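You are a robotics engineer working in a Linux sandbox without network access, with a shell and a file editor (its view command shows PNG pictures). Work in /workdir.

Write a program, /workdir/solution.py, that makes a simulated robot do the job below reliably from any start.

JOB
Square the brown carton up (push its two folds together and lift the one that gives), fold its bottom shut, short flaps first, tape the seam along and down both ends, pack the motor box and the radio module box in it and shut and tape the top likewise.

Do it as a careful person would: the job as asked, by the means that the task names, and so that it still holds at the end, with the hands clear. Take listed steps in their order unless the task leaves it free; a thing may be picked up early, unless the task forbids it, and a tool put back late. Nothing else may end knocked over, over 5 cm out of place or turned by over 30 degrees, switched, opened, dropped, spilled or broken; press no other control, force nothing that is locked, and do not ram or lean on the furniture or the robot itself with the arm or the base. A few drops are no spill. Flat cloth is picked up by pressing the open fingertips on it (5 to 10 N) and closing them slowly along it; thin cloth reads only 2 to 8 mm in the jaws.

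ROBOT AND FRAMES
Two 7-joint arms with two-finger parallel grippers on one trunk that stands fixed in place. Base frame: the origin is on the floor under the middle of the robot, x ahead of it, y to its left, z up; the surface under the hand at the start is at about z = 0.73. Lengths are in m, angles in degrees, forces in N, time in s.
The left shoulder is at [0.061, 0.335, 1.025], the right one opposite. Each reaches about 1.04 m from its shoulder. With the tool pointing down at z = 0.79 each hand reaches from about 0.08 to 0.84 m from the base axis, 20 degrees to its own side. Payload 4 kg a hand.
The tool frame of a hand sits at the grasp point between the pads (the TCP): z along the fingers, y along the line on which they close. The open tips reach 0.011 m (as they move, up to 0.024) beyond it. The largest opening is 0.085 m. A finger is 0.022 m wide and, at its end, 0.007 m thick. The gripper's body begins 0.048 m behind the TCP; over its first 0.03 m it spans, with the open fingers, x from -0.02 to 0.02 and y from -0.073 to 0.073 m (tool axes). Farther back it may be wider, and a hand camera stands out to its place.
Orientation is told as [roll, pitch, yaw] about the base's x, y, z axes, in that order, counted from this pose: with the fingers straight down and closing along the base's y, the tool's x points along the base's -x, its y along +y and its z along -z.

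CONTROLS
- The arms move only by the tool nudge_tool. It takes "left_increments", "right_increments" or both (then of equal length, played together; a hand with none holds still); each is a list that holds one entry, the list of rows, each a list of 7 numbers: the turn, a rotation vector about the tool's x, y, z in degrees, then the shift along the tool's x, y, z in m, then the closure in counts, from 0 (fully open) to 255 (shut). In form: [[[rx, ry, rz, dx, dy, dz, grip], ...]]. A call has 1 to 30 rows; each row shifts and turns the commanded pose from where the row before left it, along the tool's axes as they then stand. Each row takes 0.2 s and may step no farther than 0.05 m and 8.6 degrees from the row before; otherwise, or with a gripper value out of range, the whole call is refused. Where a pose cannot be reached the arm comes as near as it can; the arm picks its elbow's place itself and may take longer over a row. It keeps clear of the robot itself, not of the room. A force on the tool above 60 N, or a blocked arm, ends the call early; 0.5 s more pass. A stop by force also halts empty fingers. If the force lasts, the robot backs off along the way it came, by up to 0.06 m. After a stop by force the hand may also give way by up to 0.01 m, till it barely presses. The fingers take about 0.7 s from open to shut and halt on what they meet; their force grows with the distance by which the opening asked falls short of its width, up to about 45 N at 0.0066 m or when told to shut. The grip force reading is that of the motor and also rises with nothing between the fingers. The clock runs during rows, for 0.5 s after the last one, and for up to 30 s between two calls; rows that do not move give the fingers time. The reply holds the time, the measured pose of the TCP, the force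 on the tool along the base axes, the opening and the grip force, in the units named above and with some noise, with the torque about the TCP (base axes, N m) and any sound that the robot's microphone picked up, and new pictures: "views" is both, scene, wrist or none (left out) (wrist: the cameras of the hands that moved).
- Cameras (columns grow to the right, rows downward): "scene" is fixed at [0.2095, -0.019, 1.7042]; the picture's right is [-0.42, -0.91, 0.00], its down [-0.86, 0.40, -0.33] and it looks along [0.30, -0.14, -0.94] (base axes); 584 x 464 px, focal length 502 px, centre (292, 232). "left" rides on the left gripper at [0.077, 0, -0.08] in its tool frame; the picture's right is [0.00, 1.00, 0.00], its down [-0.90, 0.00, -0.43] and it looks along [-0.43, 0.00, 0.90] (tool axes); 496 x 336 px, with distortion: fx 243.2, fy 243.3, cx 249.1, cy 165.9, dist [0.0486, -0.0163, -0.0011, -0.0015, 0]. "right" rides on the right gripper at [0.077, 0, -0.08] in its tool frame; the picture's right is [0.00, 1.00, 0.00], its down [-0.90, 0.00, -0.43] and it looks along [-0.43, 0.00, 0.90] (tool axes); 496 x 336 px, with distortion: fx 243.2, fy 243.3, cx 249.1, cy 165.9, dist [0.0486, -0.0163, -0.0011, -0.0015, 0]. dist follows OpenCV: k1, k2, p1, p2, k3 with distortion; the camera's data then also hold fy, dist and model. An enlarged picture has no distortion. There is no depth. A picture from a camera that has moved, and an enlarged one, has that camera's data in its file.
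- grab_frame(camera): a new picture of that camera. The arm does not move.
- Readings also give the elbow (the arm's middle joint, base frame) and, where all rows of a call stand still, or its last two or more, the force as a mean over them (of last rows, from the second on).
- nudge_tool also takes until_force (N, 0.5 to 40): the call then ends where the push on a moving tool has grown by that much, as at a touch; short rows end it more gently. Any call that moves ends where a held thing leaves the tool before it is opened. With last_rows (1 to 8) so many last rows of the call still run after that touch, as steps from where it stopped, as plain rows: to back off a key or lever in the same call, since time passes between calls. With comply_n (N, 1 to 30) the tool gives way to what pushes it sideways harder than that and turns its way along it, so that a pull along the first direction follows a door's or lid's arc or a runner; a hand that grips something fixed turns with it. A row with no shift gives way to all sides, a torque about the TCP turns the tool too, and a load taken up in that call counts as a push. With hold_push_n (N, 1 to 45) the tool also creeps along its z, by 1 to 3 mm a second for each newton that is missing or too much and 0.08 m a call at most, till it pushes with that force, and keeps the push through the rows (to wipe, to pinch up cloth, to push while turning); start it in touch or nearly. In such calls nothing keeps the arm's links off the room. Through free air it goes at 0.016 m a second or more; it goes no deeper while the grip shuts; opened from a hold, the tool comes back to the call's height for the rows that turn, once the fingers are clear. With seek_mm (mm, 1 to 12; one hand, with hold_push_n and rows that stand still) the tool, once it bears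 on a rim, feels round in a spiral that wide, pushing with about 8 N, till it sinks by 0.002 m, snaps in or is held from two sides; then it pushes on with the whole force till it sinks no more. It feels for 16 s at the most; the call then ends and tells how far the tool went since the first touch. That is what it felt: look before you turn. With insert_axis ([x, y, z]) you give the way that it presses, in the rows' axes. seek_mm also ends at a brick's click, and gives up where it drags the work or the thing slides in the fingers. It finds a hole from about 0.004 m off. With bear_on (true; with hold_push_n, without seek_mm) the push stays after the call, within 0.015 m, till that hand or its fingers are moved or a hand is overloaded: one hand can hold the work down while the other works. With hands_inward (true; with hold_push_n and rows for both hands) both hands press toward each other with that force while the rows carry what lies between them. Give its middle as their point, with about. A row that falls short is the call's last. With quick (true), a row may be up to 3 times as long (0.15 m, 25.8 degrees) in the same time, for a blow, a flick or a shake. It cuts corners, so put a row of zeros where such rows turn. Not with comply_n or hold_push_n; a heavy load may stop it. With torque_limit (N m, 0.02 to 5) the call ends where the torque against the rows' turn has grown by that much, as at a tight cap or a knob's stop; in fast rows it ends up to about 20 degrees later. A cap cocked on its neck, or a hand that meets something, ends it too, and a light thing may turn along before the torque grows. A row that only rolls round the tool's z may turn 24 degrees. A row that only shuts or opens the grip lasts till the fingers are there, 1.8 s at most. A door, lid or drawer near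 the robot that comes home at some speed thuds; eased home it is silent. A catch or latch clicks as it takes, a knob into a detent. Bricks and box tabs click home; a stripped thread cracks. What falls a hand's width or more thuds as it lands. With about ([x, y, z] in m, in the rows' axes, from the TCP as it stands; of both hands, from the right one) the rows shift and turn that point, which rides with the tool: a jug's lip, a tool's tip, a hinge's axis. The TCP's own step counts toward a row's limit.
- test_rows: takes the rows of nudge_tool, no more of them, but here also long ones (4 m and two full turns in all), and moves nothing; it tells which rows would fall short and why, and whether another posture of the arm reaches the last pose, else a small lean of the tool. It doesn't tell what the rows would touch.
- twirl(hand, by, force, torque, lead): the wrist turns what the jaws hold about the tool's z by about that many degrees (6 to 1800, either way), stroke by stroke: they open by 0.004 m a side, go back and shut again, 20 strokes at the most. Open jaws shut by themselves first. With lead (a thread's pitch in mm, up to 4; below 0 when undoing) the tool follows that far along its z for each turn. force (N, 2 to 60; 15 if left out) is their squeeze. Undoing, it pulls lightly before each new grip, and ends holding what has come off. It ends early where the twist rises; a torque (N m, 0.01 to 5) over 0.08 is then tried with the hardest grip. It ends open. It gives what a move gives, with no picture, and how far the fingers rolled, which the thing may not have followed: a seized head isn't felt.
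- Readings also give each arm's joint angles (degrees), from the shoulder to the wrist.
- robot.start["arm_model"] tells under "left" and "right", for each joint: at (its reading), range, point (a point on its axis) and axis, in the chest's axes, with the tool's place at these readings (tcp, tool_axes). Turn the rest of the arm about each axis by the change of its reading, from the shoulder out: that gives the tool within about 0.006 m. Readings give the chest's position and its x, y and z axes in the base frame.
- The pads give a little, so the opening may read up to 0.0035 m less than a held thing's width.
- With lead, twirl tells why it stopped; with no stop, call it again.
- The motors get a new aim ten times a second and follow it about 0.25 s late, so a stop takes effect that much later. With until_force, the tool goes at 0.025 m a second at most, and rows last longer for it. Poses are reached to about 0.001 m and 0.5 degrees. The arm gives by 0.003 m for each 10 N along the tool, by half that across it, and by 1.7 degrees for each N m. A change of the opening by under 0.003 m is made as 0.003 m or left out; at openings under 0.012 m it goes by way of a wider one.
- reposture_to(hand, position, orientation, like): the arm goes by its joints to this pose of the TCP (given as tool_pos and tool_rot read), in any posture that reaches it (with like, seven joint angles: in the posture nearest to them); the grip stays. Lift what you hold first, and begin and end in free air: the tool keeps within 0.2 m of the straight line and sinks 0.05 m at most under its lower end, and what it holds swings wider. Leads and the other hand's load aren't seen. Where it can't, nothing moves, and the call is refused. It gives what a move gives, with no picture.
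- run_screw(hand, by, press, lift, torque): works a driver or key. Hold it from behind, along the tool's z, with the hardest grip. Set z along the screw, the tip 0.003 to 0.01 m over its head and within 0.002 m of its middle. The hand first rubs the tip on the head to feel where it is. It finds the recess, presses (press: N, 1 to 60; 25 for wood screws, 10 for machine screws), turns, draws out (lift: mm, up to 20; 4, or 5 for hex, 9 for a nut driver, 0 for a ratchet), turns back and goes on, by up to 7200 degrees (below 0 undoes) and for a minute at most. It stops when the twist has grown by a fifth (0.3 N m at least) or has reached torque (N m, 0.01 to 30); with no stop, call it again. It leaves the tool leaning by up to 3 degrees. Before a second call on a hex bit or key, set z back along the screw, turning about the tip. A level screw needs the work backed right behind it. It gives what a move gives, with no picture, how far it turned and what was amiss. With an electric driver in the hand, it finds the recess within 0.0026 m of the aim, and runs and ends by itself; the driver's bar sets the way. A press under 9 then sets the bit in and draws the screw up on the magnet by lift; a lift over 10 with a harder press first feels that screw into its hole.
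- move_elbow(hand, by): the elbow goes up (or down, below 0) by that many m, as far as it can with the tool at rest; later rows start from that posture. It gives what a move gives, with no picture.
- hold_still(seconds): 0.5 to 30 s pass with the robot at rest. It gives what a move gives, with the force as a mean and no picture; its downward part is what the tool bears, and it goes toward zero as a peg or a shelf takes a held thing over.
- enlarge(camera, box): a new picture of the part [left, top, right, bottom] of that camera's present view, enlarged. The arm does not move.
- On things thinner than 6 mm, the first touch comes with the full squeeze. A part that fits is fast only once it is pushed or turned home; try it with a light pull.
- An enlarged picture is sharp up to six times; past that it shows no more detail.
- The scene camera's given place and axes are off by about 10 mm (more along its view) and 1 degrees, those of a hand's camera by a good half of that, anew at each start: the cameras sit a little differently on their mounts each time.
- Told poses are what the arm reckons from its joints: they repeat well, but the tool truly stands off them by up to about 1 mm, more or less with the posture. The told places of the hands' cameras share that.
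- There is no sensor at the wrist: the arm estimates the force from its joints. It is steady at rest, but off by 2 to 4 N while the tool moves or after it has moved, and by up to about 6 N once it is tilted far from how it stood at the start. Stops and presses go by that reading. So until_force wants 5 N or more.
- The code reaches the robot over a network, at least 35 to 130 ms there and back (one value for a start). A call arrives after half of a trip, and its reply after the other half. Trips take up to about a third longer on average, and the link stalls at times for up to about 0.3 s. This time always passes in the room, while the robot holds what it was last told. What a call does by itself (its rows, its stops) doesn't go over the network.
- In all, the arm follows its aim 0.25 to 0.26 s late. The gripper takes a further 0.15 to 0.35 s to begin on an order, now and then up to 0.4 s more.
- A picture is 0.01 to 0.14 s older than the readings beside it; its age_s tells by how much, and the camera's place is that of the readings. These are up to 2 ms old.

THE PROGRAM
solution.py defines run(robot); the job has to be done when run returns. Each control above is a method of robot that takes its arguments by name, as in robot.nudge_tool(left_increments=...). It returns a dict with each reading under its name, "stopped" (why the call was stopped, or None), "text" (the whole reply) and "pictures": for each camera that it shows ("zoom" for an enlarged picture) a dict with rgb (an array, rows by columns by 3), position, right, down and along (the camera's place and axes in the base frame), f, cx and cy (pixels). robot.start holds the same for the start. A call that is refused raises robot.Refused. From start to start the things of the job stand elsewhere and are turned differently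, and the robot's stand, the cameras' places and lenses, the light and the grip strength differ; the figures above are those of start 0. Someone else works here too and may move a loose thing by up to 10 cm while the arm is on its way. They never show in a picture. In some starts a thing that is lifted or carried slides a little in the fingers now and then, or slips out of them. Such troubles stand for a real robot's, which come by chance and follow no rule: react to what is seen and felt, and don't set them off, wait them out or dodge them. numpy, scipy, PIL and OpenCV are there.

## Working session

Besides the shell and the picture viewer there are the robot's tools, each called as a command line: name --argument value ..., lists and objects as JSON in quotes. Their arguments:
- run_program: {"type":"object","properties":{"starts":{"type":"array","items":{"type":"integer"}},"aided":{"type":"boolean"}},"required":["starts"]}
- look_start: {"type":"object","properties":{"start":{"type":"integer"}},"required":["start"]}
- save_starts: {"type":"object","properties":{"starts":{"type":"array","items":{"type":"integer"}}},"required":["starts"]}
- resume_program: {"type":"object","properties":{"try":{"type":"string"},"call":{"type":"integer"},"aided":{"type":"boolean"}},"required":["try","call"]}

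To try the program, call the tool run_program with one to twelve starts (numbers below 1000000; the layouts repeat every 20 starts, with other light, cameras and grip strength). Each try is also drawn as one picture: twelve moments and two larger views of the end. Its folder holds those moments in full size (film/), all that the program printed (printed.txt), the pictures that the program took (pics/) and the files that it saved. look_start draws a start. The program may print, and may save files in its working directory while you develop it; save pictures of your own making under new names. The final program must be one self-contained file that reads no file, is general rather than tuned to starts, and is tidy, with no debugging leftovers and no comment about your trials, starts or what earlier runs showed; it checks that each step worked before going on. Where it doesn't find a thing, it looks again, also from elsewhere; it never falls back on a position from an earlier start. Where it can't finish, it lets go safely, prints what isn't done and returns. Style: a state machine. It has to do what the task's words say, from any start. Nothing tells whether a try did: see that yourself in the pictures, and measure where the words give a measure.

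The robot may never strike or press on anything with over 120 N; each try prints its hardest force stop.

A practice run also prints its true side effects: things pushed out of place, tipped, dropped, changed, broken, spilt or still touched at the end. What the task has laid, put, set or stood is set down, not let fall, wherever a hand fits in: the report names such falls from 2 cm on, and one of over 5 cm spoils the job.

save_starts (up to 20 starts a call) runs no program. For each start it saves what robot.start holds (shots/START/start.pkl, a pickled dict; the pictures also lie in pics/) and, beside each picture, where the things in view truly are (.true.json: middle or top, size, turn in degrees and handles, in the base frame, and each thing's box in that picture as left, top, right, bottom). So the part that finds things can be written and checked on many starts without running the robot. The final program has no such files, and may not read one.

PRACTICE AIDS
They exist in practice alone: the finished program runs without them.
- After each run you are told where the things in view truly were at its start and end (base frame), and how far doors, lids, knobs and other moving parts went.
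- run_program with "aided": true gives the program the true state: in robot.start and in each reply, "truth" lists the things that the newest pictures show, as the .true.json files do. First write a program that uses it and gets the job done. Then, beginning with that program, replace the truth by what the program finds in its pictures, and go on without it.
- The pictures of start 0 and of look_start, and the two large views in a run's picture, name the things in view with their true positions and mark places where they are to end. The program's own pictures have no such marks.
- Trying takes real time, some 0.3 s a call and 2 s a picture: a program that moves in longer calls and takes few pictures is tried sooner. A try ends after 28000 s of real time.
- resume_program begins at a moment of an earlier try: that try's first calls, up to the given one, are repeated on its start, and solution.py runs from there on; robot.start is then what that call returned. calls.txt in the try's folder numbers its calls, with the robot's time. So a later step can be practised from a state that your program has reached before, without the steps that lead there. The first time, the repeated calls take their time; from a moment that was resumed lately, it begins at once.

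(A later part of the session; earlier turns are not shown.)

```bash
cd /workdir; cat src/g_job.py
```

```text
# ------------------------------------------------------------------------------------ job

class State(Enum):
    SURVEY = "find the things"
    CLEAR = "move the boxes out of the way"
    ALIGN = "lay the flat carton ready"
    SQUARE = "square the carton up"
    STAND = "stand the carton bottom up"
    FOLD_SHORT = "fold the short flaps"
    FOLD_LONG = "fold the long flaps"
    TAPE = "tape the seam"
    CHECK_TAPE = "check the tape"
    TURN = "turn the carton upright"
    PACK = "pack the boxes"
    DONE = "done"


TRIES = 6
GOOD_FIT, POOR_FIT = 0.6, 0.3
# For each box: its place along the carton and the side of the hand's camera, toward the middle.
SLOTS = {"radio module box": (0.043, 180), "motor box": (-0.043, 0)}
CARTON_FLOOR = 2 * CARD
SQUEEZE = 0.006


class Job:
    """The state machine. Each state is the method of its name and returns the next state."""

    def __init__(self, robot):
        self.robot = robot
        self.arms = Arms(robot)
        self.cameras = both(lambda hand: Camera(robot.start["pictures"][hand]))
        self.bench = None
        self.carton = self.gun = None
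        self.boxes, self.packed = {}, set()
        self.upright = False

    def run(self, state):
        visits = collections.Counter()
        while state is not State.DONE:
            visits[state, self.upright] += 1
            if visits[state, self.upright] > TRIES:
                break
            print(state.value)
            try:
                state = getattr(self, state.name.lower())()
            except (Setback, self.robot.Refused) as setback:
                print("setback:", setback)
                self.withdraw()
        self.withdraw()
        print("the carton is packed and taped" if state is State.DONE else "not done: " + self.undone(state))

    def undone(self, state):
        order = [step.value for step in State][:-1]
        closing = order[order.index(State.FOLD_SHORT.value):order.index(State.TURN.value)]
        steps = order + [step + " at the top" for step in closing]
        on_top = self.upright and state.value in closing
        return ", ".join(steps[steps.index(state.value + " at the top" * on_top):])

    # ---- looking

    def snap(self, hands=SIDE):
        return [View(self.robot.grab_frame(camera=hand)["pictures"][hand], self.cameras[hand]) for hand in hands]

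    def look(self, poses):
        self.rest(*filter(self.arms.tangled, poses))
        self.arms.travel({hand: self.arms.at_ease(hand, pose) for hand, pose in poses.items()})
        return self.snap(poses)

    def side_for(self, hand, target, offset):
        """The side of the target that lies so many degrees inward from the hand's shoulder."""
        return heading(bearing(self.arms.shoulder[hand] - target) + SIDE[hand] * offset)

    def overview(self):
        """Wide views of the whole table."""
        views = []
        for left, right in ((0.22, -0.15), (0.0, -0.37)):
            views += self.look({"left": viewing(vec(0.47, left, TABLE), heading(-105), 12, 0.45),
                                "right": viewing(vec(0.47, right, TABLE), heading(105), 12, 0.45)})
        return views

    def see(self, kinds, place, poses_for):
        """Look closely at a thing; if it is not near its last place, look over the table for it."""
        for attempt in range(4):
            sighting = recognise(self.look(poses_for(place, attempt)), kinds, place)
            if sighting.score > GOOD_FIT and sighting.place.near(place, 0.04, 360):
                return sighting
            place = sighting.place if sighting.score > POOR_FIT else spot(self.overview(), kinds[0])
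        raise Setback(f"the {kinds[0].name} was not recognised")

    def see_carton(self, *kinds):
        height = np.vstack(kinds[0].shape(*kinds[0].angles))[:, 2].max() / 2
        sighting = self.see(kinds, self.carton, lambda place, attempt: both(lambda hand: viewing(
            place.at(0, 0, height), heading(SIDE[hand] * (65 + 20 * (attempt % 2))), 45, 0.35 + 0.02 * attempt)))
        self.carton = sighting.place
        return sighting

    def see_standing(self, long_flaps, short_flaps):
        """Look at the standing carton, and bring it back to its site if it stands out of reach."""
        sighting = self.see_carton(*standing(self.upright, long_flaps, short_flaps))
        if self.bench.margin(self.carton) < min(self.bench.margin(self.bench.site), 0.01) - 0.015:
            height = 0.07 if self.upright else 0.087
            self.carry_carton(self.carton.at(0, 0, height), height, 0, TABLE + height + 0.02)
            sighting = self.see_carton(sighting.kind)
        return sighting

    def confirm(self, sighting, hands=SIDE):
        if not still_there(self.snap(hands), sighting):
            raise Setback(f"the {sighting.kind.name} has moved")

    # ---- moving

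    def rest(self, *hands, work=0.0):
        """Take these hands to their own sides, away from the work at this y."""
        if hands:
            self.arms.travel({hand: Pose(vec(0.45, SIDE[hand] * max(0.37, SIDE[hand] * work + 0.28), 1.06),
                                         leaning(heading(-SIDE[hand] * 30)), OPEN) for hand in hands})
        for hand in filter(self.arms.tangled, hands):
            self.arms.untangle(hand)

    def withdraw(self):
        """Put back what the hands hold, and take them out of the way."""
        try:
            self.arms.rise(1.0)
            if "right" in self.arms.carrying:
                self.return_gun()
            if "left" in self.arms.carrying:
                self.put_down("left", self.arms.carrying["left"])
            self.rest(*SIDE)
        except (Setback, self.robot.Refused) as setback:
            print("setback:", setback)

    def lower(self, poses):
        """Go down to these poses gently; anything met on the way is a setback."""
        if self.arms.move(poses, step=0.02, touch=12):
            raise Setback("a hand met something on its way down")

    def take(self, hand, grip, opening, name):
        """Close the hand on a thing that should be as wide as the grip."""
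        self.arms.move({hand: grip.opened(opening).shifted(0.06 * Z)})
        self.lower({hand: grip.opened(opening)})
        if abs(self.arms.grip(hand, SHUT if hand == "right" else grip.width - 0.01) - grip.width) > 0.007:
            self.arms.grip(hand, opening)
            raise Setback(f"the {name} is not in the fingers")
        self.arms.carrying[hand] = grip.opened(opening)

    def release(self, hand, pose):
        """Lower what the hand holds until it stands, and open the hand as the pose says."""
        self.arms.move({hand: pose.shifted(-0.001 * Z)}, step=0.004, touch=8)
        del self.arms.carrying[hand]
        self.arms.grip(hand, pose.width)

    def put_down(self, hand, pose):
        self.arms.travel({hand: pose.shifted(0.1 * Z)})
        self.arms.move({hand: pose.shifted(0.025 * Z)}, step=0.02)
        self.release(hand, pose)
        self.arms.rise(0.93, [hand])

    def carry_carton(self, pinch, end_height, angle, lift):
        """Pinch the carton at this point, turn it by the angle and set it down at the site."""
        arms, start = self.arms, Place(pinch, self.carton.yaw)
        end = self.bench.site.level(TABLE + end_height)
        for hand, pose in pinching_poses(Place(pinch + 0.16 * Z, start.yaw / 4), 0, 0.04).items():
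            arms.travel({hand: pose})
        arms.move(paths_of([pinching_poses(start, 0, gap) for gap in (0.03, 0.012)]), step=0.025)
        arms.move(pinching_poses(start, 0, -SQUEEZE), step=0.003, rest=2)
        stations = [(start.level(pinch[2] + 0.015), 0)]
        stations += [(Place(at_height(pinch + share * (end.centre - pinch), lift), start.yaw / 4), share * angle)
                     for share in np.linspace(0, 1, 2 + angle // 6)]
        stations += [(end.level(end.centre[2] + 0.012), angle)]
        arms.sweep(paths_of([pinching_poses(*station, -SQUEEZE) for station in stations]), step=0.015, turn=7)
        arms.move(pinching_poses(end, angle, -SQUEEZE), step=0.003, rest=2)
        self.carton = self.bench.site
        arms.move(pinching_poses(end, angle, 0.01), step=0.003)
        arms.move(paths_of([pinching_poses(end.level(end.centre[2] + 0.03), angle, 0.035),
                            pinching_poses(Place(at_height(end.centre, 1.0), end.yaw / 4), angle, 0.04)]))
        self.rest(*SIDE, work=end.centre[1])

    # ---- boxes

    def strain(self, grip, name):
        """How awkward it is for the left hand to hold a box like this."""
        fingers = grip.point + np.outer([1, -1], (grip.width / 2 + 0.016) * grip.axes[:, 1])
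        crowding = sum(max(0, 0.02 - (np.abs(place.local(fingers)[:, :2]) - vec(*BOXES[other][1][:2]) / 2)
                           .max(axis=1).min()) for other, place in self.boxes.items() if other != name)
        reach = self.arms.reach("left", grip.shifted(0.08 * Z))
        roll = abs(self.arms.posture("left", grip)[6])
        return (1 + grip.axes[2, 2] + max(0, roll - 130) / 100 + 10 * crowding + 20 * max(0, reach - 0.71)
                + 10 * max(0, 0.005 - self.bench.clearance(balls_of(grip)[1:])))

    def see_box(self, name):
        sighting = self.see(box_kinds(name), self.boxes[name], lambda place, attempt: {"left": viewing(
            place.at(0, 0, 0.02), self.side_for("left", place.centre, 70 - 140 * (attempt % 2)), 30, 0.3)})
        self.boxes[name] = sighting.place
        return sighting

    def grip_for(self, box):
        size = np.ptp(box.kind.shape()[0], axis=0)
        tips = box.place.at(0, 0, max(0.015, size[2] - 0.022))
        grips = []
        for quarter, lean in itertools.product(range(4), (0, -18, 18, -35, 35)):
            axes, width = leaning(heading(box.place.yaw + 90 * quarter), lean), size[1 - quarter % 2]
            if width < 0.06:
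                grips.append(Pose(tips - fingertip(width) * axes[:, 2], axes, width))
        return min(grips, key=lambda grip: self.strain(grip, box.kind.name))

    def pick_box(self, name):
        """Lift a box; give the grip as it would be with the box at the origin."""
        box = self.see_box(name)
        grip = self.grip_for(box)
        views = self.look({"left": grip.opened(OPEN).shifted(0.1 * Z)})
        closer = refine(views, box.kind, box.place)
        if closer.score < POOR_FIT or not closer.place.near(box.place, 0.008, 8):
            raise Setback(f"the {name} has moved")
        grip = grip.shifted((closer.place.centre - box.place.centre) / 2)
        self.take("left", grip, grip.width + 0.024, name)
        self.arms.rise(grip.point[2] + 0.08, ["left"])
        return grip.shifted(-(box.place.centre + closer.place.centre) / 2)

    @staticmethod
    def regrip(grip, centre, yaw):
        """The same grip on a box that stands at this centre, with the hand's camera on this side."""
        turn = spin(Z, yaw - bearing(grip.axes[:, 0]))
        return Pose(centre + turn @ grip.point, turn @ grip.axes, grip.width)

    def park_box(self, name, grip):
        parking = self.bench.parking_spot([place.centre for other, place in self.boxes.items() if other != name])
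        grip = min((self.regrip(grip, parking.centre, yaw) for yaw in (0, 90, -90, 180)),
                   key=lambda grip: self.strain(grip, name))
        self.put_down("left", grip.opened(grip.width + 0.024))
        self.boxes[name] = Place(parking.centre, bearing(grip.axes[:, 0]))

    # ---- the states

    def survey(self):
        for camera in self.cameras.values():
            camera.error = np.zeros(7)
        views = self.overview()
        flat = recognise(views, [FLAT], spot(views, FLAT))
        centre = np.maximum(flat.place.centre, (0.45, -0.25, 0))
        for hand, other in itertools.permutations(SIDE):
            self.rest(other, work=centre[1])
            for offset, slant, distance in ((60, 30, 0.38), (140, 8, 0.28), (220, 8, 0.4), (290, 35, 0.33)):
                views += self.look({hand: viewing(centre, self.side_for(hand, centre, offset), slant, distance)})
        flat = refine(views, FLAT, flat_by_slits(views, flat.place), calibrate=True)
        if flat.score < 0.7:
            raise Setback("the flat carton was not recognised")
        self.carton, self.gun = flat.place, spot(views, GUN)
        self.bench = Bench(views, self.arms.shoulder, self.carton, self.gun)
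        self.arms.evasion = lambda hand, pose: self.bench.evasion(pose, hand == "right" and hand in self.arms.carrying)
        self.boxes = {name: spot(views, box_kinds(name)[0]) for name in BOXES}
        return State.CLEAR

    def clear(self):
        self.rest("right")
        for name in sorted(BOXES, key=lambda name: -self.boxes[name].centre[1]):
            if self.boxes[name].centre[1] < self.bench.flat_place.centre[1] + 0.28:
                self.park_box(name, self.pick_box(name))
        return State.ALIGN

    def align(self):
        flat, goal = self.see_carton(FLAT), self.bench.flat_place
        if self.carton.near(goal, 0.02, 6):
            return State.SQUARE
        for hand, pose in pressing_poses(self.carton, 0.1).items():
            self.arms.travel({hand: pose})
        self.confirm(flat)
        self.lower(pressing_poses(self.carton, 0.006))
        self.arms.move(pressing_poses(self.carton, -0.006), step=0.003, rest=2)
        corners = CORNER_SIGNS * vec(0.17, 0.12, 0)
        path = [Place(vec(self.carton.centre[0], goal.centre[1], TABLE), self.carton.yaw)]
        path += [goal._replace(yaw=yaw) for yaw in np.linspace(self.carton.yaw, goal.yaw, 20)]
        path = [self.bench.drawn_back(place, corners, 0.01) for place in path]
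        self.arms.move(paths_of([pressing_poses(place, -0.006) for place in path]), step=0.01, rest=1)
        self.carton = goal
        self.arms.rise(0.86)
        return State.SQUARE

    def square(self):
        """Push the folds together, lift the left one, and bend it over so far that it springs back square."""
        arms = self.arms
        sighting = self.see_carton(FLAT, TUBE)
        shear, flat = 0, self.carton
        if sighting.kind is TUBE:
            shear = min(round(sighting.angles[0]), 88)
            flat = Place(self.carton.at(0, HALF_LENGTH * (1 - cosd(shear))), self.carton.yaw - 90)
        elif not flat.near(self.bench.flat_place, 0.025, 8):
            return State.ALIGN

        def lifting(angles):
            return [squaring_poses(flat, angle)["left"] for angle in angles]

        ready = squaring_poses(flat, shear, back=0.014)
        arms.rise(ready["left"].point[2] + 0.1)
        arms.travel(both(lambda hand: ready[hand].shifted(0.1 * Z)))
        self.confirm(sighting)
        self.lower(both(lambda hand: ready[hand].shifted(0.008 * Z * (shear > 0))))
        arms.move(squaring_poses(flat, shear), step=0.003, rest=2)
        if not shear:
            arms.move(paths_of([squaring_poses(flat, angle) for angle in (0.3, 0.6, 1, 1.5, 2, 3, 4, 5, 6)]), rest=2)
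        arms.move(paths_of([squaring_poses(flat, angle) for angle in np.linspace(max(shear, 7), 88, 44 - shear // 2 + 1)]), rest=2)
        away = squaring_poses(flat, 88, back=0.02)["right"]
        arms.move({"right": [away, away.shifted(0.1 * Z + 0.05 * flat.e), away.shifted(0.15 * Z + 0.2 * flat.e)]})
        arms.move({"left": lifting([*range(90, 131, 2), *range(131, 140)])}, rest=3)
        arms.move({"left": lifting(range(138, 89, -2))}, rest=3)
        arms.move({"left": arms.aim["left"].shifted(0.05 * Z)}, step=0.005)
        arms.rise(1.0)
        self.carton = Place(flat.at(HALF_LENGTH, 0), flat.yaw + 90)
        return State.STAND

    def stand(self):
        sighting = self.see_carton(TUBE, FLAT, *standing(False, [0], [0]))
        if sighting.kind is FLAT or sighting.angles[0] < 85 and sighting.kind is TUBE:
            return State.SQUARE
        if sighting.kind is TUBE:
            offset = LONG_CREASE - 0.015
            self.carry_carton(self.carton.at(-offset, 0, HALF_LENGTH + CARD), MIDDLE[False] + offset, 90, TABLE + 0.2)
        return State.FOLD_SHORT

    def fold_short(self):
        arms = self.arms
        sighting = self.see_standing([0], [0, 60])
        top = self.carton.level(TOP[self.upright])
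        for hand in SIDE:
            arms.travel({hand: short_flap_pose(top, hand, -25).shifted(0.05 * Z)})
        self.confirm(sighting)
        arms.move(both(lambda hand: [short_flap_pose(top, hand, angle) for angle in range(-25, 123, 7)]), rest=2)
        arms.move(both(lambda hand: [short_flap_pose(top, hand, angle) for angle in range(112, 51, -12)]))
        arms.rise(top.centre[2] + 0.1)
        return State.FOLD_LONG

    def fold_long(self):
        arms = self.arms
        sighting = self.see_standing([0, 45], [60, 0])
        if sighting.angles[1::2].min() < 30:
            return State.FOLD_SHORT
        top = self.carton.level(TOP[self.upright])

        def folding(hand, *angles):
            return [long_flap_pose(top, hand, angle) for angle in range(*angles)]

        arms.travel({"right": long_flap_pose(top, "right", -25).shifted(0.06 * Z - 0.05 * top.n)})
        arms.travel({"left": keeping_pose(top, 0.1)})
        self.confirm(sighting)
        arms.move({"left": keeping_pose(top, -0.024)}, step=0.008, rest=2)
        arms.move({"right": folding("right", -25, 66, 5)}, rest=2)
        arms.move({"left": [keeping_pose(top, 0.1), long_flap_pose(top, "left", -25).shifted(0.06 * Z + 0.01 * top.n)]})
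        arms.move({"left": folding("left", -25, 66, 5)}, rest=1)
        arms.move(both(lambda hand: folding(hand, 70, 96, 5)), rest=2)
        arms.move(both(lambda hand: folding(hand, 85, 20, -10)))
        arms.move(both(lambda hand: arms.aim[hand].shifted(0.08 * Z + 0.06 * SIDE[hand] * top.n)))
        return State.TAPE

    def tape(self):
        sighting = self.see_standing([45, 0], [70])
        if sighting.angles[::2].min() < 25:
            return State.FOLD_LONG
        self.pick_gun()
        self.run_gun(sighting)
        self.return_gun()
        return State.CHECK_TAPE

    def pick_gun(self):
        gun = self.see([GUN], self.gun, lambda place, attempt: {"right": viewing(
            place.at(0, 0, 0.03), heading(100 - 30 * attempt), 25, 0.33)})
        views = self.look({"right": viewing(gun.place.at(0.03, 0, 0.03), gun.place.e, 8, 0.27)})
        closer = refine(views, GUN, gun.place)
        self.gun = closer.place
        if closer.score < GOOD_FIT or not closer.place.near(gun.place, 0.008, 5):
            raise Setback("the tape gun has moved")
        grip = Pose(self.gun.at(0, 0, GUN_GRIP_HEIGHT), leaning(self.gun.e), GUN_HANDLE_WIDTH)
        self.arms.travel({"right": grip.opened(0.06).shifted(0.1 * Z)})
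        self.confirm(closer, ["right"])
        self.take("right", grip, 0.06, GUN.name)

    def run_gun(self, sighting):
        """Lay one strip up the far wall, along the seam and down the near wall, and cut it."""
        arms, top = self.arms, self.carton.level(TOP[self.upright])

        def roll(*stations, **pace):
            arms.raise_elbows("right")
            arms.move({"right": [rolling_pose(top, *station) for station in stations]}, **pace)

        arms.rise(1.0, ["right"])
        arms.travel({"left": viewing(top.centre, heading(85), 50, 0.4)})
        arms.travel({"right": gun_pose(top, 0, 1.04 - top.centre[2], 40)})
        self.confirm(sighting, ["left"])
        arms.move({"right": [gun_pose(top, 0.135, 0.08, FAR_SLOPE), gun_pose(top, 0.126, -TAPE_LEG, FAR_SLOPE)]},
                  step=0.025, turn=6)
        arms.travel({"left": straddling_pose(top, 0.09)})
        arms.move({"left": straddling_pose(top, -0.009)}, step=0.006, rest=2)
        arms.heard.clear()
        roll((END_WALL, -TAPE_LEG, 0, FAR_SLOPE, 6), step=0.004, rest=2)
        roll(*[(END_WALL - 0.004 * facing / 90, -0.005 + 0.005 * facing / 90, facing, FAR_SLOPE, 6)
               for facing in range(0, 91, 15)], (0.04, 0, 90, FAR_SLOPE, 8), step=0.005, rest=2)
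        arms.move({"left": [straddling_pose(top, 0.03), straddling_pose(top, 0.06).shifted(0.14 * top.n)]}, step=0.02)
        arms.travel({"left": steadying_pose(top, 0.04, 0.09)})
        arms.move({"left": [steadying_pose(top, 0.01), steadying_pose(top, -0.011)]}, step=0.005, rest=2)
        roll(*[(along, 0, 90, np.interp(along, [-0.1, 0.04], [NEAR_SLOPE, FAR_SLOPE]), 7)
               for along in np.linspace(0.03, -0.1, 14)], step=0.006, turn=3, rest=1)
        arms.move({"right": [gun_pose(top, along, up, NEAR_SLOPE)
                             for along, up in ((-0.118, 0.006), (-0.124, -0.002), (-0.124, -0.01))]}, step=0.004)
        roll((-END_WALL, -0.01, 180, NEAR_SLOPE, 7.5), step=0.004, rest=1)
        roll((-END_WALL, -TAPE_LEG, 180, NEAR_SLOPE, 7.5), step=0.005, rest=1)
        roll((-END_WALL, -TAPE_LEG, 180, 46, 6), (-END_WALL, -TAPE_LEG, 180, 56, 4), turn=3, rest=1)
        arms.move({"right": [gun_pose(top, -0.135, -TAPE_LEG, 55), gun_pose(top, -0.135, 0.04, 55)]},
                  step=0.025)

    def return_gun(self):
        arms, top = self.arms, self.carton.level(TOP[self.upright])
        arms.rise(1.0, ["left"])
        arms.travel({"left": viewing(top.centre, heading(85), 50, 0.4)})
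        arms.travel({"right": gun_pose(top, -0.04, 1.04 - top.centre[2], 40)})
        arms.travel({"right": arms.carrying["right"].level(1.0)})
        self.put_down("right", arms.carrying["right"])

    def check_tape(self):
        self.see_carton(*standing(self.upright, [90], [90]))
        top = self.carton.level(TOP[self.upright])
        ends = both(lambda hand: end_for(top, hand))
        views = self.look(both(lambda hand: viewing(top.at(0, 0, -0.02) + 0.07 * ends[hand],
                                                    unit(ends[hand] + 1.2 * SIDE[hand] * top.n), 55, 0.27)))
        seam = np.array([top.at(along, 0) for along in np.linspace(-0.09, 0.09, 19)])
        shares = [tape_share(views, seam, 0.048 * top.n)]
        for end, view in zip(ends.values(), views):
            leg = np.array([top.at(0, 0, -down) + END_WALL * end for down in np.linspace(0.012, 0.04, 8)])
            shares.append(tape_share([view], leg, 0.048 * top.n))
        print("tape", shares)
        return State.DONE if self.upright else State.TURN

    def turn(self):
        self.see_carton(*standing(False, [90], [90]))
        self.carry_carton(at_height(self.carton.centre, TOP[False] - 0.083), 0.083, 180, TABLE + 0.17)
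        self.upright = True
        return State.PACK

    def pack(self):
        arms = self.arms
        for name in [name for name in BOXES if name not in self.packed]:
            sighting = self.see_standing([0], [0])
            arms.travel({"right": viewing(self.carton.at(0, 0, 0.08), heading(-60), 45, 0.42)})
            grip = self.pick_box(name)
            along, side = SLOTS[name]
            grip = self.regrip(grip, self.carton.at(along, 0, CARTON_FLOOR), self.carton.yaw + side)
            arms.travel({"left": arms.aim["left"].level(0.97)})
            arms.travel({"left": grip.level(0.97)})
            self.confirm(sighting, ["right"])
            arms.move({"left": grip.level(0.97)})
            self.lower({"left": grip.shifted(0.025 * Z)})
            self.release("left", grip.opened(grip.width + 0.012))
            arms.move({"left": arms.aim["left"].level(0.97)}, step=0.02)
            self.packed.add(name)
            del self.boxes[name]
        return State.FOLD_SHORT


def run(robot):
    Job(robot).run(State.SURVEY)
```

```bash
cd /workdir; cat src/e_poses.py src/f_bench.py
```

```text
# ---------------------------------------------------------------------------------- poses

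def pressing_poses(flat, height):
    """Closed fingertips on the flat carton, far enough apart to steer it."""
    return both(lambda hand: touching(flat.at(-SIDE[hand] * 0.09, 0, 0.011 + height), Z,
                                      leaning(heading(SIDE[hand] * 70), 14), SHUT))


def squaring_poses(flat, angle, back=0.0):
    """The right hand bars one fold; the left one straddles the other, raised by this angle."""
    squeeze = np.interp(angle, [0, 1, 2, 4, 6, 8, 10, 20, 30, 50, 70], [2, 14, 22, 27, 27, 18, 14, 8, 5, 3, 2])
    squeeze = squeeze / 1000 - back

    lean, width, wall = 20, 0.04, 2 * HALF_LENGTH
    fold = flat.at(0.03 - wall * cosd(angle) - CARD * sind(angle), 0,
                   CARD + wall * sind(angle) - CARD * cosd(angle) * (angle > 0))
    height = (TABLE + wall * sind(angle) - width * sind(lean)
              + np.interp(angle, [0, 10, 45, 80, 110], [0.0175, 0.015, 0.005, 0.003, 0.005]))
    under = max(0, fold[2] - height) * min(sind(lean) / cosd(lean), cosd(angle) / sind(max(angle, 1)))
    axes = frame(-Z * cosd(lean) + flat.e * sind(lean), flat.n)
    lifter = (at_height(fold + (under + squeeze) * flat.e, height) - fingertip(width) * axes[:, 2]
              + width / 2 * (flat.e * cosd(lean) + Z * sind(lean)))

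    bar_lean, bar_width = np.interp(angle, [40, 85], [0, 24]), 0.0485
    rise = 0.002 + 0.022 * sind(bar_lean)
    along = 0.17 + CARD * angle / 90 - squeeze - (angle > 40) * (rise - CARD) * cosd(angle) / sind(max(angle, 30))
    bar_axes = leaning(flat.e, bar_lean)
    bar = flat.at(along, 0, rise) + 0.011 * bar_axes[:, 0] - fingertip(bar_width) * bar_axes[:, 2]
    return {"left": Pose(lifter, axes, width), "right": Pose(bar, bar_axes, bar_width)}


def pinching_poses(place, angle, gap):
    """Closed fingertips against both long walls, turned by this angle about the line between them."""
    camera_side = spin(place.n, angle) @ place.e

    def pose(hand):
        out = SIDE[hand] * place.n
        axes = spin(camera_side, SIDE[hand] * 20 * cosd(angle) + place.yaw * sind(angle)) @ frame(-out, camera_side)
        return touching(place.centre + (HALF_WIDTH + CARD + gap) * out, out, axes, SHUT)
    return both(pose)


def on_flap(hinge, out, angle, radius):
    """A point on the outer face of a flap that is folded by this angle, and the normal there."""
    normal = out * cosd(angle) + Z * sind(angle)
    return hinge + radius * (Z * cosd(angle) - out * sind(angle)) + 0.002 * normal, normal


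def end_for(top, hand):
    """The way to the hand's end of the carton: the near end for the hand that it stands in front of."""
    return np.sign(0.1 - top.centre[1]) * SIDE[hand] * top.e


def short_flap_pose(top, hand, angle):
    out = end_for(top, hand)
    axes = spin(end_for(top, "right"), np.interp(angle, [0, 70, 130], [22, 8, 4])) @ leaning(out, 6)
    radius = np.interp(angle, [60, 125], [0.05, 0.045])
    return touching(*on_flap(top.at(0, 0, -0.0055) + 0.102 * out, out, angle, radius), axes, SHUT)


def long_flap_pose(top, hand, angle):
    out = SIDE[hand] * top.n
    radius = np.interp(angle, [0, 45, 80], [0.064, 0.046, 0.042])
    return touching(*on_flap(top.at(0, SIDE[hand] * 0.072, -0.0015), out, angle, radius),
                    leaning(out, 30), OPEN)


def keeping_pose(top, height):
    """One finger on each short flap."""
    return touching(top.at(0, 0.03, height), Z, leaning(top.n), OPEN)


def straddling_pose(top, height):
    """One finger on each long flap, at the near end of the seam."""
    return touching(top.at(-0.075, 0, height), Z, frame(-Z * cosd(10) + top.e * sind(10), top.e), 0.06)


def steadying_pose(top, height, across=0.053):
    """Both fingers on the left long flap, clear of the tape."""
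    return touching(top.at(0.02, across, height), Z, leaning(top.n, 30), OPEN)


def gun_pose(top, along, up, slope, across=0.0):
    """The gun's roller at this point, with its handle rising toward the robot by the slope."""
    axes = frame(top.n, top.e * cosd(slope) - Z * sind(slope))
    return Pose(top.at(along, across, up) - axes @ ROLLER, axes, SHUT)


def rolling_pose(top, along, up, facing, slope, force):
    """The aim that presses the roller on a point of the carton with this force, as the arm gives."""
    normal = top.e * cosd(facing) + Z * sind(facing)
    pose = gun_pose(top, along, up, slope).shifted(ROLLER_RADIUS * normal)
    swing = np.cross(top.n, pose.axes @ ROLLER)
    return pose.shifted(-force * (vec(0.0011, 0.0011, 0.0005) * normal + 0.05 * (swing @ normal) * swing))


def paths_of(poses):
    """From a list of poses for both hands to a list for each hand."""
    return {hand: [entry[hand] for entry in poses] for hand in poses[0]}


# ---------------------------------------------------------------------------------- bench

LEAFLET_HALF_WIDTH, LEAFLET_HEIGHT, LEAFLET_LEAN = 0.21, 0.265, 30
CLOTH_HEIGHT = 0.045
# The ys and yaws at which the gun can pass to the right of its arm's shoulder, and to the left.
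SITES = ((np.arange(-0.16, 0.04, 0.01), (14, 17, 20)), (np.arange(0.16, 0.21, 0.01), (-2, 1, 4)))
END_WALL = HALF_LENGTH + 0.004
TAPE_LEG = 0.058
FAR_SLOPE, NEAR_SLOPE = 92, 32
# Balls (x, y, z, radius) that cover a hand and the gun in it, in the tool's axes.
HAND_BALLS = np.array([(0, 0, 0, 0.03), (0, 0.05, -0.06, 0.025), (0, -0.05, -0.06, 0.025),
                       (0.077, 0, -0.08, 0.03), (0, 0, -0.13, 0.046), (0, 0, -HAND, 0.048)])
GUN_BALLS = np.array([(*ROLL, ROLL_RADIUS + 0.005), (*ROLLER, 0.03)])


def balls_of(pose, balls=HAND_BALLS):
    return np.column_stack([pose.point + balls[:, :3] @ pose.axes.T, balls[:, 3]])


def landmarks(views):
    """Points in space that show in two of the views."""
    sift, points = cv2.SIFT_create(contrastThreshold=0.02), [np.zeros((0, 3))]
    marks = [sift.detectAndCompute((160 * view.light).clip(0, 255).astype(np.uint8), 1 - view.hidden)
             for view in views]
    for first, second in itertools.combinations(range(len(views)), 2):
        if min(len(marks[first][0]), len(marks[second][0])) < 10:
            continue
        matches = [best for best, other in cv2.BFMatcher().knnMatch(marks[first][1], marks[second][1], k=2)
                   if best.distance < 0.75 * other.distance]
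        if len(matches) < 4:
            continue
        eye, rays = views[first].rays(np.array([marks[first][0][m.queryIdx].pt for m in matches]))
        other_eye, others = views[second].rays(np.array([marks[second][0][m.trainIdx].pt for m in matches]))
        normals = np.cross(rays, others)
        parallax = np.linalg.norm(normals, axis=1) + 1e-9
        depth = np.sum(np.cross(other_eye - eye, others) * normals, axis=1) / parallax ** 2
        meeting = (np.abs(normals @ (other_eye - eye)) < 0.004 * parallax) & (parallax > 0.2) & (depth > 0.1)
        points.append((eye + rays * depth[:, None])[meeting])
    return np.vstack(points)


class Bench:
    """What stands in the way on the table, and the places that this leaves for the work."""

    def __init__(self, views, shoulders, carton, gun):
        self.shoulders = shoulders
        self.right_end = gun.centre[1] - 0.14
        self.edge = self._find_edge(views)
        self.leaflet, self.leaflet_half_width = self._find_leaflet(views)
        self.cloth = self._find_cloth(views, carton)
        self.flat_place = self._plan_flat_place()
        self._wrists, self._balls = self._work_envelope()
        self.site = max((Place(vec(x, y, TABLE), yaw) for x in np.arange(0.36, 0.55, 0.01)
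                         for ys, yaws in SITES for y in ys for yaw in yaws),
                        key=lambda site: min(self.margin(site), 0.04) - 0.0003 * abs(site.yaw - 17)
                        - 0.03 * np.linalg.norm(site.centre - self.flat_place.centre))

    @staticmethod
    def _find_edge(views):
        """The x at which the views most often turn bright: the table's front edge."""
        xs = np.arange(0.12, 0.42, 0.004)
        grid = np.array([[[(x + y * sind(skew), y, TABLE) for x in xs] for y in np.arange(-0.45, 0.45, 0.02)]
                         for skew in range(-2, 3)])
        votes = 0
        for view in views:
            pixels = view.project(grid)
            bare = view.sample(view.hidden | view.mask(("card",)), pixels, 1) == 0
            light = np.where(bare, view.sample(view.light, pixels), np.nan)
            votes += np.sum(light[..., 3:] > np.maximum(1.08 * light[..., :-3], 0.7), axis=1)
        return xs[votes.max(axis=0).argmax()] + 0.006

    @staticmethod
    def _find_cloth(views, carton):
        """The least and the greatest x and y of the clothes that lie to the left of the carton."""
        rims = [patch.rim for view in views for patch in view.patches(("orange",), TABLE + 0.03)
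                if patch.area > 0.006 and patch.middle[1] > carton.centre[1] + 0.2]
        return np.percentile(np.vstack(rims), [2, 98], axis=0) if rims else None

    @staticmethod
    def _find_leaflet(views):
        """The middle of the foot of the leaflet that leans back behind the work, and its half width."""
        points = landmarks(views)
        height = points[:, 2] - TABLE
        feet = (points - np.outer(height, X * sind(LEAFLET_LEAN) / cosd(LEAFLET_LEAN) + Z))[
            (height > 0.03) & (height < LEAFLET_HEIGHT) & (points[:, 0] > 0.45)]

        def on_line(place):
            return np.abs(place.local(feet)[:, 0]) < 0.01

        line = max((Place(vec(x, 0, TABLE), yaw) for x in np.arange(0.45, 0.95, 0.005)
                    for yaw in range(-20, 21, 2)), key=lambda place: on_line(place).sum())
        along, across, _ = line.local(feet[on_line(line)]).T
        if len(across) < 40:
            raise Setback("the leaflet was not found")
        right, left = np.percentile(across, [1, 99])
        unseen = max(0, 2 * LEAFLET_HALF_WIDTH - 0.03 - (left - right))
        return Place(line.at(np.median(along), (left + right) / 2), line.yaw), LEAFLET_HALF_WIDTH + unseen / 2

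    def clearance(self, balls):
        """The least distance of these balls from the leaflet and the cloth."""
        along, across, up = self.leaflet.local(balls[:, :3]).T
        distance = np.max([up * sind(LEAFLET_LEAN) - along * cosd(LEAFLET_LEAN), up - LEAFLET_HEIGHT,
                           np.abs(across) - self.leaflet_half_width], axis=0)
        if self.cloth is not None:
            beside = np.maximum(self.cloth[0] - balls[:, :2], balls[:, :2] - self.cloth[1]).max(axis=1)
            distance = np.minimum(distance, np.maximum(beside, up - CLOTH_HEIGHT))
        return np.min(distance - balls[:, 3])

    def evasion(self, pose, with_gun):
        """How far a hand in this pose has to give way, back and up, to pass clear of things."""
        balls = balls_of(pose, np.vstack([HAND_BALLS, GUN_BALLS]) if with_gun else HAND_BALLS)
        return next(way for way in np.arange(0, 1, 0.005)
                    if self.clearance(balls + way * np.append(BACK_AND_UP, 0)) > 0.015)

    def drawn_back(self, place, points, gap):
        """The place, moved toward the robot until these points of it clear what stands behind."""
        for _ in range(40):
            balls = np.column_stack([placed([points], place)[0], np.zeros(len(points))])
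            if self.clearance(balls) > gap:
                break
            place = place._replace(centre=place.centre - 0.005 * X)
        return place

    def _plan_flat_place(self):
        y = 0.1 if self.cloth is None else min(0.1, self.cloth[0, 1] - 0.26)
        rim = np.array([(along, 0.12, 0) for along in np.linspace(-0.17, 0.17, 9)])
        return self.drawn_back(Place(vec(max(0.46, self.edge + 0.15), y, TABLE), -90), rim, 0.025)

    def _work_envelope(self):
        """Wrists and balls of the poses that limit where the standing carton can be worked on."""
        pinch = paths_of([pinching_poses(Place(0.82 * Z, 0), 0, 0.03), pinching_poses(Place(0.885 * Z, 0), 90, 0.03)])
        gun = [gun_pose(Place(height * Z, 0), *station) for height in TOP.values() for station in (
            (0.135, 0.08, FAR_SLOPE), (0.126, -TAPE_LEG, FAR_SLOPE), (-0.06, 0.012, 49),
            (-0.125, 0, NEAR_SLOPE), (-0.125, -TAPE_LEG, NEAR_SLOPE))]
        poses = {"left": pinch["left"][:1], "right": pinch["right"] + gun}
        corners = np.column_stack([block(TABLE * Z, END_WALL * X, HALF_WIDTH * Y, 0 * Z), np.full(8, 0.01)])
        balls = [balls_of(pose) for pose in pinch["left"] + poses["right"]] + [balls_of(pose, GUN_BALLS) for pose in gun]
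        return both(lambda hand: np.array([pose.wrist for pose in poses[hand]])), np.vstack(balls + [corners])

    def margin(self, site):
        """By how much the work on a carton at this place stays within reach and clear of things."""
        ground = site.level(0)
        wrists = both(lambda hand: placed([self._wrists[hand]], ground)[0] - self.shoulders[hand])
        reach = np.linalg.norm(np.vstack(list(wrists.values())), axis=1)
        rightmost = self.shoulders["right"][1] + np.minimum(wrists["right"], elbow_for(wrists["right"]))[:, 1].min()
        balls = np.column_stack([placed([self._balls[:, :3]], ground)[0], self._balls[:, 3]])
        near_corner = min(site.at(-END_WALL, side * HALF_WIDTH)[0] for side in (1, -1))
        return min(reach.min() - 0.245, 0.728 - reach.max(), self.clearance(balls),
                   near_corner - self.edge + 0.005, rightmost - 0.05 - self.right_end)

    def parking_spot(self, taken):
        """A free place for a box, to the left of the work and near the left shoulder."""
        def free(point):
            return (self.clearance(np.array([(*point, 0.07)])) > 0
                    and all(np.linalg.norm((point - other)[:2]) > 0.115 for other in taken))
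        spots = [vec(x, y, TABLE) for x in np.arange(max(0.38, self.edge + 0.1), 0.8, 0.01)
                 for y in self.flat_place.centre[1] + np.arange(0.3, 0.6, 0.01)]
        return Place(min(filter(free, spots), key=lambda point: np.linalg.norm(point - self.shoulders["left"])), 0)
```

```bash
cd /workdir; cat src/c_vision.py src/d_models.py
```

```text
# --------------------------------------------------------------------------------- vision

# Ranges of log(red / green) and log(green / blue), with the table taken as white.
COLOURS = {
    "card": ((0.11, 0.33), (0.16, 0.52)),
    "tape": ((0.33, 0.51), (0.40, 0.80)),
    "roll": ((0.30, 0.52), (0.52, 1.20)),
    "orange": ((0.49, 0.80), (0.48, 1.20)),
    "red": ((0.40, 2.00), (-0.15, 0.22)),
    "green": ((-0.80, -0.07), (-0.04, 0.40)),
    "blue": ((-0.90, -0.04), (-1.20, -0.14)),
}
# Spread of a camera's error: shift (3), turn (3) and the pixels by which dark things look wider.
CAMERA_SPREAD = vec(0.005, 0.005, 0.006, 0.6, 0.6, 0.6, 0.3)


class Camera:
    """What has been learnt about one hand camera: its white and the error of its mount."""

    def __init__(self, picture):
        rgb = cv2.GaussianBlur(picture["rgb"].astype(np.float32), (0, 0), 1.5).reshape(-1, 3) + 4
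        grey = np.abs(np.diff(np.log(rgb), axis=1)).max(axis=1) < 0.2
        bright = rgb.sum(axis=1) > np.median(rgb[grey].sum(axis=1))
        self.white = np.median(rgb[grey & bright], axis=0)
        self.error = np.zeros(7)


class View:
    """One picture, free of distortion and colour cast, with the pose it was taken from."""

    def __init__(self, picture, camera):
        self.camera = camera
        self.focal = vec(picture["f"], picture.get("fy", picture["f"]))
        self.middle = vec(picture["cx"], picture["cy"]) - 0.5
        self.position = vec(*picture["position"])
        self.axes = frame(vec(*picture["along"]), vec(*picture["right"]))
        matrix = np.vstack([np.column_stack([np.diag(self.focal), self.middle]), Z])
        rgb = cv2.undistort(picture["rgb"], matrix, vec(*picture.get("dist", [0] * 5)))
        self.rgb = (rgb.astype(np.float32) + 4) / camera.white
        self.size = vec(*rgb.shape[1::-1])
        smooth = cv2.GaussianBlur(self.rgb, (0, 0), 0.8)
        self.chroma = -np.diff(np.log(smooth), axis=2)
        self.light = smooth.mean(axis=2)
        fingers = (np.abs(self.chroma).max(axis=2) < 0.14) & (self.light < 0.5)
        fingers[:int(0.58 * len(rgb))] = False
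        self.hidden = cv2.dilate((fingers | (rgb.max(axis=2) == 0)).astype(np.uint8), np.ones((5, 5)))

    def mask(self, colours):
        found = np.zeros(self.light.shape, bool)
        for colour in colours:
            low, high = np.transpose(COLOURS[colour])
            found |= ((self.chroma > low) & (self.chroma < high)).all(axis=2)
        return cv2.morphologyEx((found & (self.light > 0.1)).astype(np.uint8), cv2.MORPH_OPEN,
                                np.ones((3, 3)))

    def _true(self):
        error = self.camera.error
        return self.position + self.axes @ error[:3], turned(self.axes, error[3:6])

    def project(self, points):
        position, axes = self._true()
        seen = (points - position) @ axes
        return seen[..., :2] / np.maximum(seen[..., 2:], 0.01) * self.focal + self.middle

    def rays(self, pixels):
        position, axes = self._true()
        return position, np.column_stack([(pixels - self.middle) / self.focal, np.ones(len(pixels))]) @ axes.T

    def on_level(self, pixels, z):
        position, rays = self.rays(pixels)
        return position + rays * (z - position[2]) / np.minimum(rays[:, 2:], -0.01)

    def sample(self, image, pixels, outside=0.0):
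        """Values of an image at these pixels, which may lie between its own."""
        grid = pixels.reshape(-1, pixels.shape[-2], 2).astype(np.float32)
        values = cv2.remap(image.astype(np.float32), grid, None, cv2.INTER_LINEAR, borderValue=outside)
        return values.reshape(pixels.shape[:-1] + image.shape[2:])

    def patches(self, colours, z):
        """Middle and area, on the level z, of each patch of these colours, largest first."""
        found = []
        joined = cv2.morphologyEx(self.mask(colours), cv2.MORPH_CLOSE, np.ones((5, 5)))
        for contour in cv2.findContours(joined, cv2.RETR_EXTERNAL, cv2.CHAIN_APPROX_SIMPLE)[0]:
            rim = self.on_level(contour[:, 0].astype(float), z)[:, :2].astype(np.float32)
            moments = cv2.moments(rim)
            if moments["m00"] > 1e-4 and np.abs(rim).max() < 1.3:
                found.append(Patch(moments["m00"], vec(moments["m10"] / moments["m00"],
                                                       moments["m01"] / moments["m00"], z), rim))
        return sorted(found, key=lambda patch: -patch.area)


class Patch(NamedTuple):
    area: float
    middle: np.ndarray
    rim: np.ndarray


class Outline:
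    """Points on the outline of convex solids in one view, each tied to two of their corners."""

    def __init__(self, view, solids, spacing=4.0):
        self.view = view
        cover = np.zeros(view.light.shape, np.uint8)
        ends, shares, normals, first = [], [], [], 0
        for solid in solids:
            pixels = view.project(solid).clip(-3000, 3000)
            hull = cv2.convexHull(pixels.astype(np.float32), returnPoints=False)[:, 0]
            cv2.fillConvexPoly(cover, np.round(pixels[hull] * 16).astype(np.int32), 1, shift=4)
            for start, end in zip(hull, np.roll(hull, -1)):
                edge = pixels[end] - pixels[start]
                count = round(min(np.linalg.norm(edge), 600) / spacing)
                if count:
                    ends += [(first + start, first + end)] * count
                    shares += list((np.arange(count) + 0.5) / count)
                    normals += [unit(vec(edge[1], -edge[0]))] * count
            first += len(solid)
        self.ends = np.array(ends, int).reshape(-1, 2)
        self.shares, self.normals = np.array(shares)[:, None], np.array(normals).reshape(-1, 2)
        self.pixels = self._project(solids)
        if len(ends):
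            beyond = self.pixels[:, None] + self.normals[:, None] * vec(2.5, 4.5)[:, None]
            self._keep((view.sample(cover, beyond) + view.sample(view.hidden, beyond, 1)).max(axis=1) < 0.3)

    def _project(self, solids):
        corners = np.vstack(solids)[self.ends]
        return self.view.project(corners[:, 0] + self.shares * (corners[:, 1] - corners[:, 0]))

    def _keep(self, kept):
        self.ends, self.shares = self.ends[kept], self.shares[kept]
        self.normals, self.pixels = self.normals[kept], self.pixels[kept]

    def snap(self, mask, reach):
        """Move each point to the nearby rim of the mask; drop those that find none."""
        if not len(self.pixels):
            return
        steps = np.arange(-reach - 3, reach + 3.25, 0.5)
        inside = self.view.sample(mask, self.pixels[:, None] + self.normals[:, None] * steps[:, None])
        windows = np.lib.stride_tricks.sliding_window_view(inside, 13, axis=1)
        fall = windows @ np.sign(np.arange(6, -7, -1)) / 6
        best = np.argmax(fall - 0.15 * np.abs(steps[6:-6]) / reach, axis=1)
        self.pixels = self.pixels + self.normals * steps[6:-6][best, None]
        steps = np.arange(-2.75, 3, 0.5)
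        colours = self.view.sample(self.view.rgb, self.pixels[:, None] + self.normals[:, None] * steps[:, None])
        slope = np.einsum("ijk,ik->ij", np.diff(colours, axis=1), colours[:, -1] - colours[:, 0])
        weights = (slope / (slope.max(axis=1, keepdims=True) + 1e-9)).clip(0.5, 1) - 0.499
        self.pixels += self.normals * (weights @ (steps[1:] - 0.25) / weights.sum(axis=1))[:, None]
        self._keep(fall.max(axis=1) > 0.65)

    def misses(self, solids):
        return np.sum((self._project(solids) - self.pixels) * self.normals, axis=1) + self.view.camera.error[6]


def search(views, colours, shape, centre, yaws, radius):
    """The place on a grid at which the corners of the shape fall best on these colours."""
    corners = np.vstack(shape)
    corners = np.vstack([corners, (corners + np.roll(corners, 1, axis=0)) / 2])
    corners = corners[np.linspace(0, len(corners) - 1, min(len(corners), 90)).astype(int)]
    steps = np.linspace(-radius, radius, 2 * math.ceil(radius / 0.008) + 1)
    centres = centre + np.array([(x, y, 0) for x in steps for y in steps])
    gaps = [cv2.distanceTransform(1 - view.mask(colours), cv2.DIST_L2, 3).clip(0, 15) for view in views]
    gaps = [np.where(view.hidden, np.minimum(gap, 3), gap) for view, gap in zip(views, gaps)]
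    costs = np.array([sum(view.sample(gap, view.project(centres[:, None] + corners @ spin(Z, yaw).T), 4)
                          for view, gap in zip(views, gaps)).mean(axis=1) for yaw in yaws])
    turn, index = np.unravel_index(costs.argmin(), costs.shape)
    return Place(centres[index], yaws[turn])


def fit(views, colours, solids_of, guess, spread, calibrate=False):
    """Fit solids_of(values) to the views; give the values and the share of the outline that fits.

    With calibrate, the errors of the views' cameras are fitted along with the values.
    """
    cameras = list(dict.fromkeys(view.camera for view in views)) if calibrate else []
    masks = [view.mask(colours) for view in views]
    prior = np.concatenate([guess] + [np.zeros(7)] * len(cameras))
    spread = np.concatenate([spread] + [CAMERA_SPREAD] * len(cameras))
    state = (np.concatenate([guess] + [camera.error for camera in cameras]) - prior) / spread

    def solids(state):
        values = prior + state * spread
        for camera, error in zip(cameras, values[len(guess):].reshape(-1, 7)):
            camera.error = error
        return solids_of(values[:len(guess)])

    def misses(state):
        now = solids(state)
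        return np.concatenate([outline.misses(now) for outline in outlines])

    def costs(state):
        scaled = misses(state) * 5 / reach
        return np.concatenate([reach / 12 * np.sign(scaled) * np.sqrt(np.log1p(scaled ** 2)), state])

    for reach in (14, 10, 6, 4, 3):
        outlines = [Outline(view, solids(state)) for view in views]
        expected = sum(len(outline.pixels) for outline in outlines)
        for outline, mask in zip(outlines, masks):
            outline.snap(mask, reach)
        state = least_squares(costs, state, max_nfev=10).x
    good = np.sum(np.abs(misses(state)) < 1.6)
    return (prior + state * spread)[:len(guess)], good / max(expected, 25)


# --------------------------------------------------------------------------------- things

CARD = 0.0035
HALF_LENGTH, HALF_WIDTH, HALF_HEIGHT = 0.1, 0.07, 0.05
FLAP = 0.071
# From the middle of the carton's height to the creases of its long and short flaps.
LONG_CREASE, SHORT_CREASE = 0.0485, 0.0445
# Height of the carton's middle and of its upper end, upright and upside down.
MIDDLE = {True: HALF_HEIGHT, False: LONG_CREASE + FLAP}
TOP = {upright: TABLE + middle + HALF_HEIGHT for upright, middle in MIDDLE.items()}
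BOXES = {"radio module box": ("green", (0.095, 0.052, 0.032)),
         "motor box": ("blue", (0.056, 0.056, 0.04))}
# The tape gun is gripped across its handle; its parts are given in the axes of that tool.
GUN_GRIP_HEIGHT, GUN_HANDLE_WIDTH = 0.029, 0.02
ROLL, ROLL_RADIUS = vec(0.083, -0.028, 0), 0.055
ROLLER, ROLLER_RADIUS = vec(0.1885, 0.0335, 0), 0.012
CORNER_SIGNS = np.array([(x, y, z) for x in (-1, 1) for y in (-1, 1) for z in (-1, 1)])


class Kind(NamedTuple):
    """A thing in one of its states: its colours, and its solids as they depend on some angles."""
    name: str
    colours: tuple
    shape: Callable
    angles: tuple = ()
    yaws: range = range(-90, 90, 5)


class Sighting(NamedTuple):
    kind: Kind
    place: Place
    angles: np.ndarray
    score: float

    @property
    def solids(self):
        return placed(self.kind.shape(*self.angles), self.place)


def block(middle, *half_edges):
    return middle + CORNER_SIGNS @ np.array(half_edges)


def placed(shape, place):
    axes = spin(Z, place.yaw)
    return [solid @ axes.T + place.centre for solid in shape]


def carton_panels(shear, upper=(0, 0, 0, 0), lower=0):
    """Walls and flaps around the z axis; upper and lower are the angles of the flaps.

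    The walls come in the order right, far, left, near. A square carton has a shear of 90.
    """
    length, width = HALF_LENGTH * X, HALF_WIDTH * heading(shear)
    panels = []
    for index, (middle, half) in enumerate(((-width, length), (length, width),
                                            (width, -length), (-length, -width))):
        out = unit(vec(half[1], -half[0], 0))
        middle = middle + CARD / 2 * out
        crease = SHORT_CREASE if index % 2 else LONG_CREASE
        panels.append(block(middle, half, CARD / 2 * out, crease * Z))
        for up, angle in ((Z, upper[index]), (-Z, lower)):
            flap = FLAP / 2 * (up * cosd(angle) - out * sind(angle))
            panels.append(block(middle + crease * up + flap, half - CARD * unit(half), flap,
                                CARD / 2 * (out * cosd(angle) + up * sind(angle))))
    return panels


def flat_shape():
    """The carton as it comes: x from fold to fold, with the short panel on top at -x."""
    axes = np.column_stack([X, Z, -Y])
    return [panel @ axes.T + (CARD + HALF_WIDTH * sind(2)) * Z for panel in carton_panels(2)]


def tube_shape(shear):
    """The opened carton on a short wall, with x along the tube; at a low shear it leans to +y."""
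    axes = np.column_stack([Z, Y, -X]) @ spin(Z, 90 - shear)
    return [panel @ axes.T + (CARD + HALF_LENGTH * sind(shear)) * Z for panel in carton_panels(shear)]


def standing(upright, long_flaps, short_flaps):
    """The carton on its shut bottom or upside down, with each upper flap at any of its angles."""
    def shape(*flaps):
        return [panel + MIDDLE[upright] * Z for panel in carton_panels(90, flaps, 90 * upright)]
    return [Kind("upright carton" if upright else "upturned carton", ("card", "tape"), shape, flaps)
            for flaps in itertools.product(long_flaps, short_flaps, repeat=2)]


def gun_shape():
    """The red parts of the tape gun: the hub of its roll and its handle."""
    hub = np.array([vec(ROLL[0], -ROLL[1], 0.0535) + 0.037 * heading(angle)
                    for angle in range(0, 360, 15)])
    return [hub, block(vec(-0.0415, 0, 0.028), 0.0635 * X, GUN_HANDLE_WIDTH / 2 * Y, 0.0135 * Z)]


def box_kinds(name):
    """The box on each of its faces, with its longer side along x."""
    colour, (length, width, height) = BOXES[name]
    sizes = dict.fromkeys([(length, width, height), (length, height, width), (width, height, length)])
    return [Kind(name, (colour,), lambda size=size: [block(size[2] / 2 * Z, *np.diag(size) / 2)])
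            for size in sizes]


FLAT = Kind("flat carton", ("card",), flat_shape)
TUBE = Kind("opened carton", ("card",), tube_shape, (90,))
GUN = Kind("tape gun", ("red",), gun_shape, yaws=range(-180, 180, 5))


def refine(views, kind, place, calibrate=False):
    """The sighting that fits the views best, starting from this place."""
    def place_of(values):
        return Place(vec(values[0], values[1], place.centre[2]), values[2])

    values, score = fit(views, kind.colours,
                        lambda values: placed(kind.shape(*values[3:]), place_of(values)),
                        vec(*place.centre[:2], place.yaw, *kind.angles),
                        vec(0.03, 0.03, 10, *[8] * len(kind.angles)), calibrate)
    return Sighting(kind, place_of(values), values[3:], score)


def recognise(views, kinds, place, radius=0.13):
    """The best sighting of any of these kinds, at this place or else within the radius."""
    def best(sightings):
        return max(sightings, key=lambda sighting: sighting.score)

    sighting = best(refine(views, kind, place) for kind in kinds)
    if sighting.score < 0.8:
        sighting = best([sighting] + [refine(views, kind, search(
            views, kind.colours, kind.shape(*kind.angles), place.centre, kind.yaws, radius)) for kind in kinds])
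    return refine(views, FLAT, flat_by_slits(views, sighting.place)) if sighting.kind is FLAT else sighting


def spot(views, kind):
    """Roughly where the views agree on a patch of the thing's colour and size."""
    corners = np.vstack(kind.shape(*kind.angles))
    area = cv2.contourArea(cv2.convexHull(corners[:, :2].astype(np.float32)))
    patches = [patch for view in views for patch in view.patches(kind.colours, TABLE + corners[:, 2].mean())
               if 0.15 * area < patch.area < 5 * area and patch.middle[0] > 0.18]
    if not patches:
        raise Setback(f"the {kind.name} was not found")
    middles, areas = np.array([patch.middle for patch in patches]), vec(*(patch.area for patch in patches))
    votes = np.minimum(areas, area) * (np.linalg.norm(middles - middles[:, None], axis=2) < 0.7 * area ** 0.5)
    return Place(at_height(np.average(middles, axis=0, weights=votes[votes.sum(axis=1).argmax()]), TABLE), 0)


def flat_by_slits(views, place):
    """Of the two yaws at which a flat carton fits, the one at which its slits look darkest."""
    def brightness(place):
        slits = np.array([[place.at(along, side * across, 0.011) for side in (1, -1)
                           for across in np.linspace(0.06, 0.11, 8)]
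                          for along in np.arange(-0.045, -0.015, 0.001)])
        return sum(view.sample(view.light, view.project(slits), 1).mean(axis=1).min() for view in views)
    return min((Place(place.centre, wrap(place.yaw + turn + 90) - 90) for turn in (0, 180)), key=brightness)


def still_there(views, sighting):
    """Whether the views show the thing's outline where it was sighted."""
    expected = found = 0
    for view in views:
        outline = Outline(view, sighting.solids)
        expected += len(outline.pixels)
        distance = np.linalg.norm(view.position - np.vstack(sighting.solids), axis=1).min()
        outline.snap(view.mask(sighting.kind.colours), round(0.007 * view.focal[0] / max(distance, 0.1)))
        found += len(outline.pixels)
    return (found + 10) / (expected + 10) > 0.65


def tape_share(views, points, aside):
    """The share of these points at which some view shows tape, going by the bare card aside of them."""
    def tan(view, points):
        pixels = view.project(points)
        return np.where(view.sample(view.hidden, pixels, 1) > 0, np.nan, view.sample(view.chroma, pixels).sum(axis=1))

    taped = [tan(view, points + share * aside) - np.fmin(tan(view, points + aside), tan(view, points - aside)) > 0.2
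             for view in views for share in (-0.25, 0.25)]
    return np.any(taped, axis=0).mean()
```

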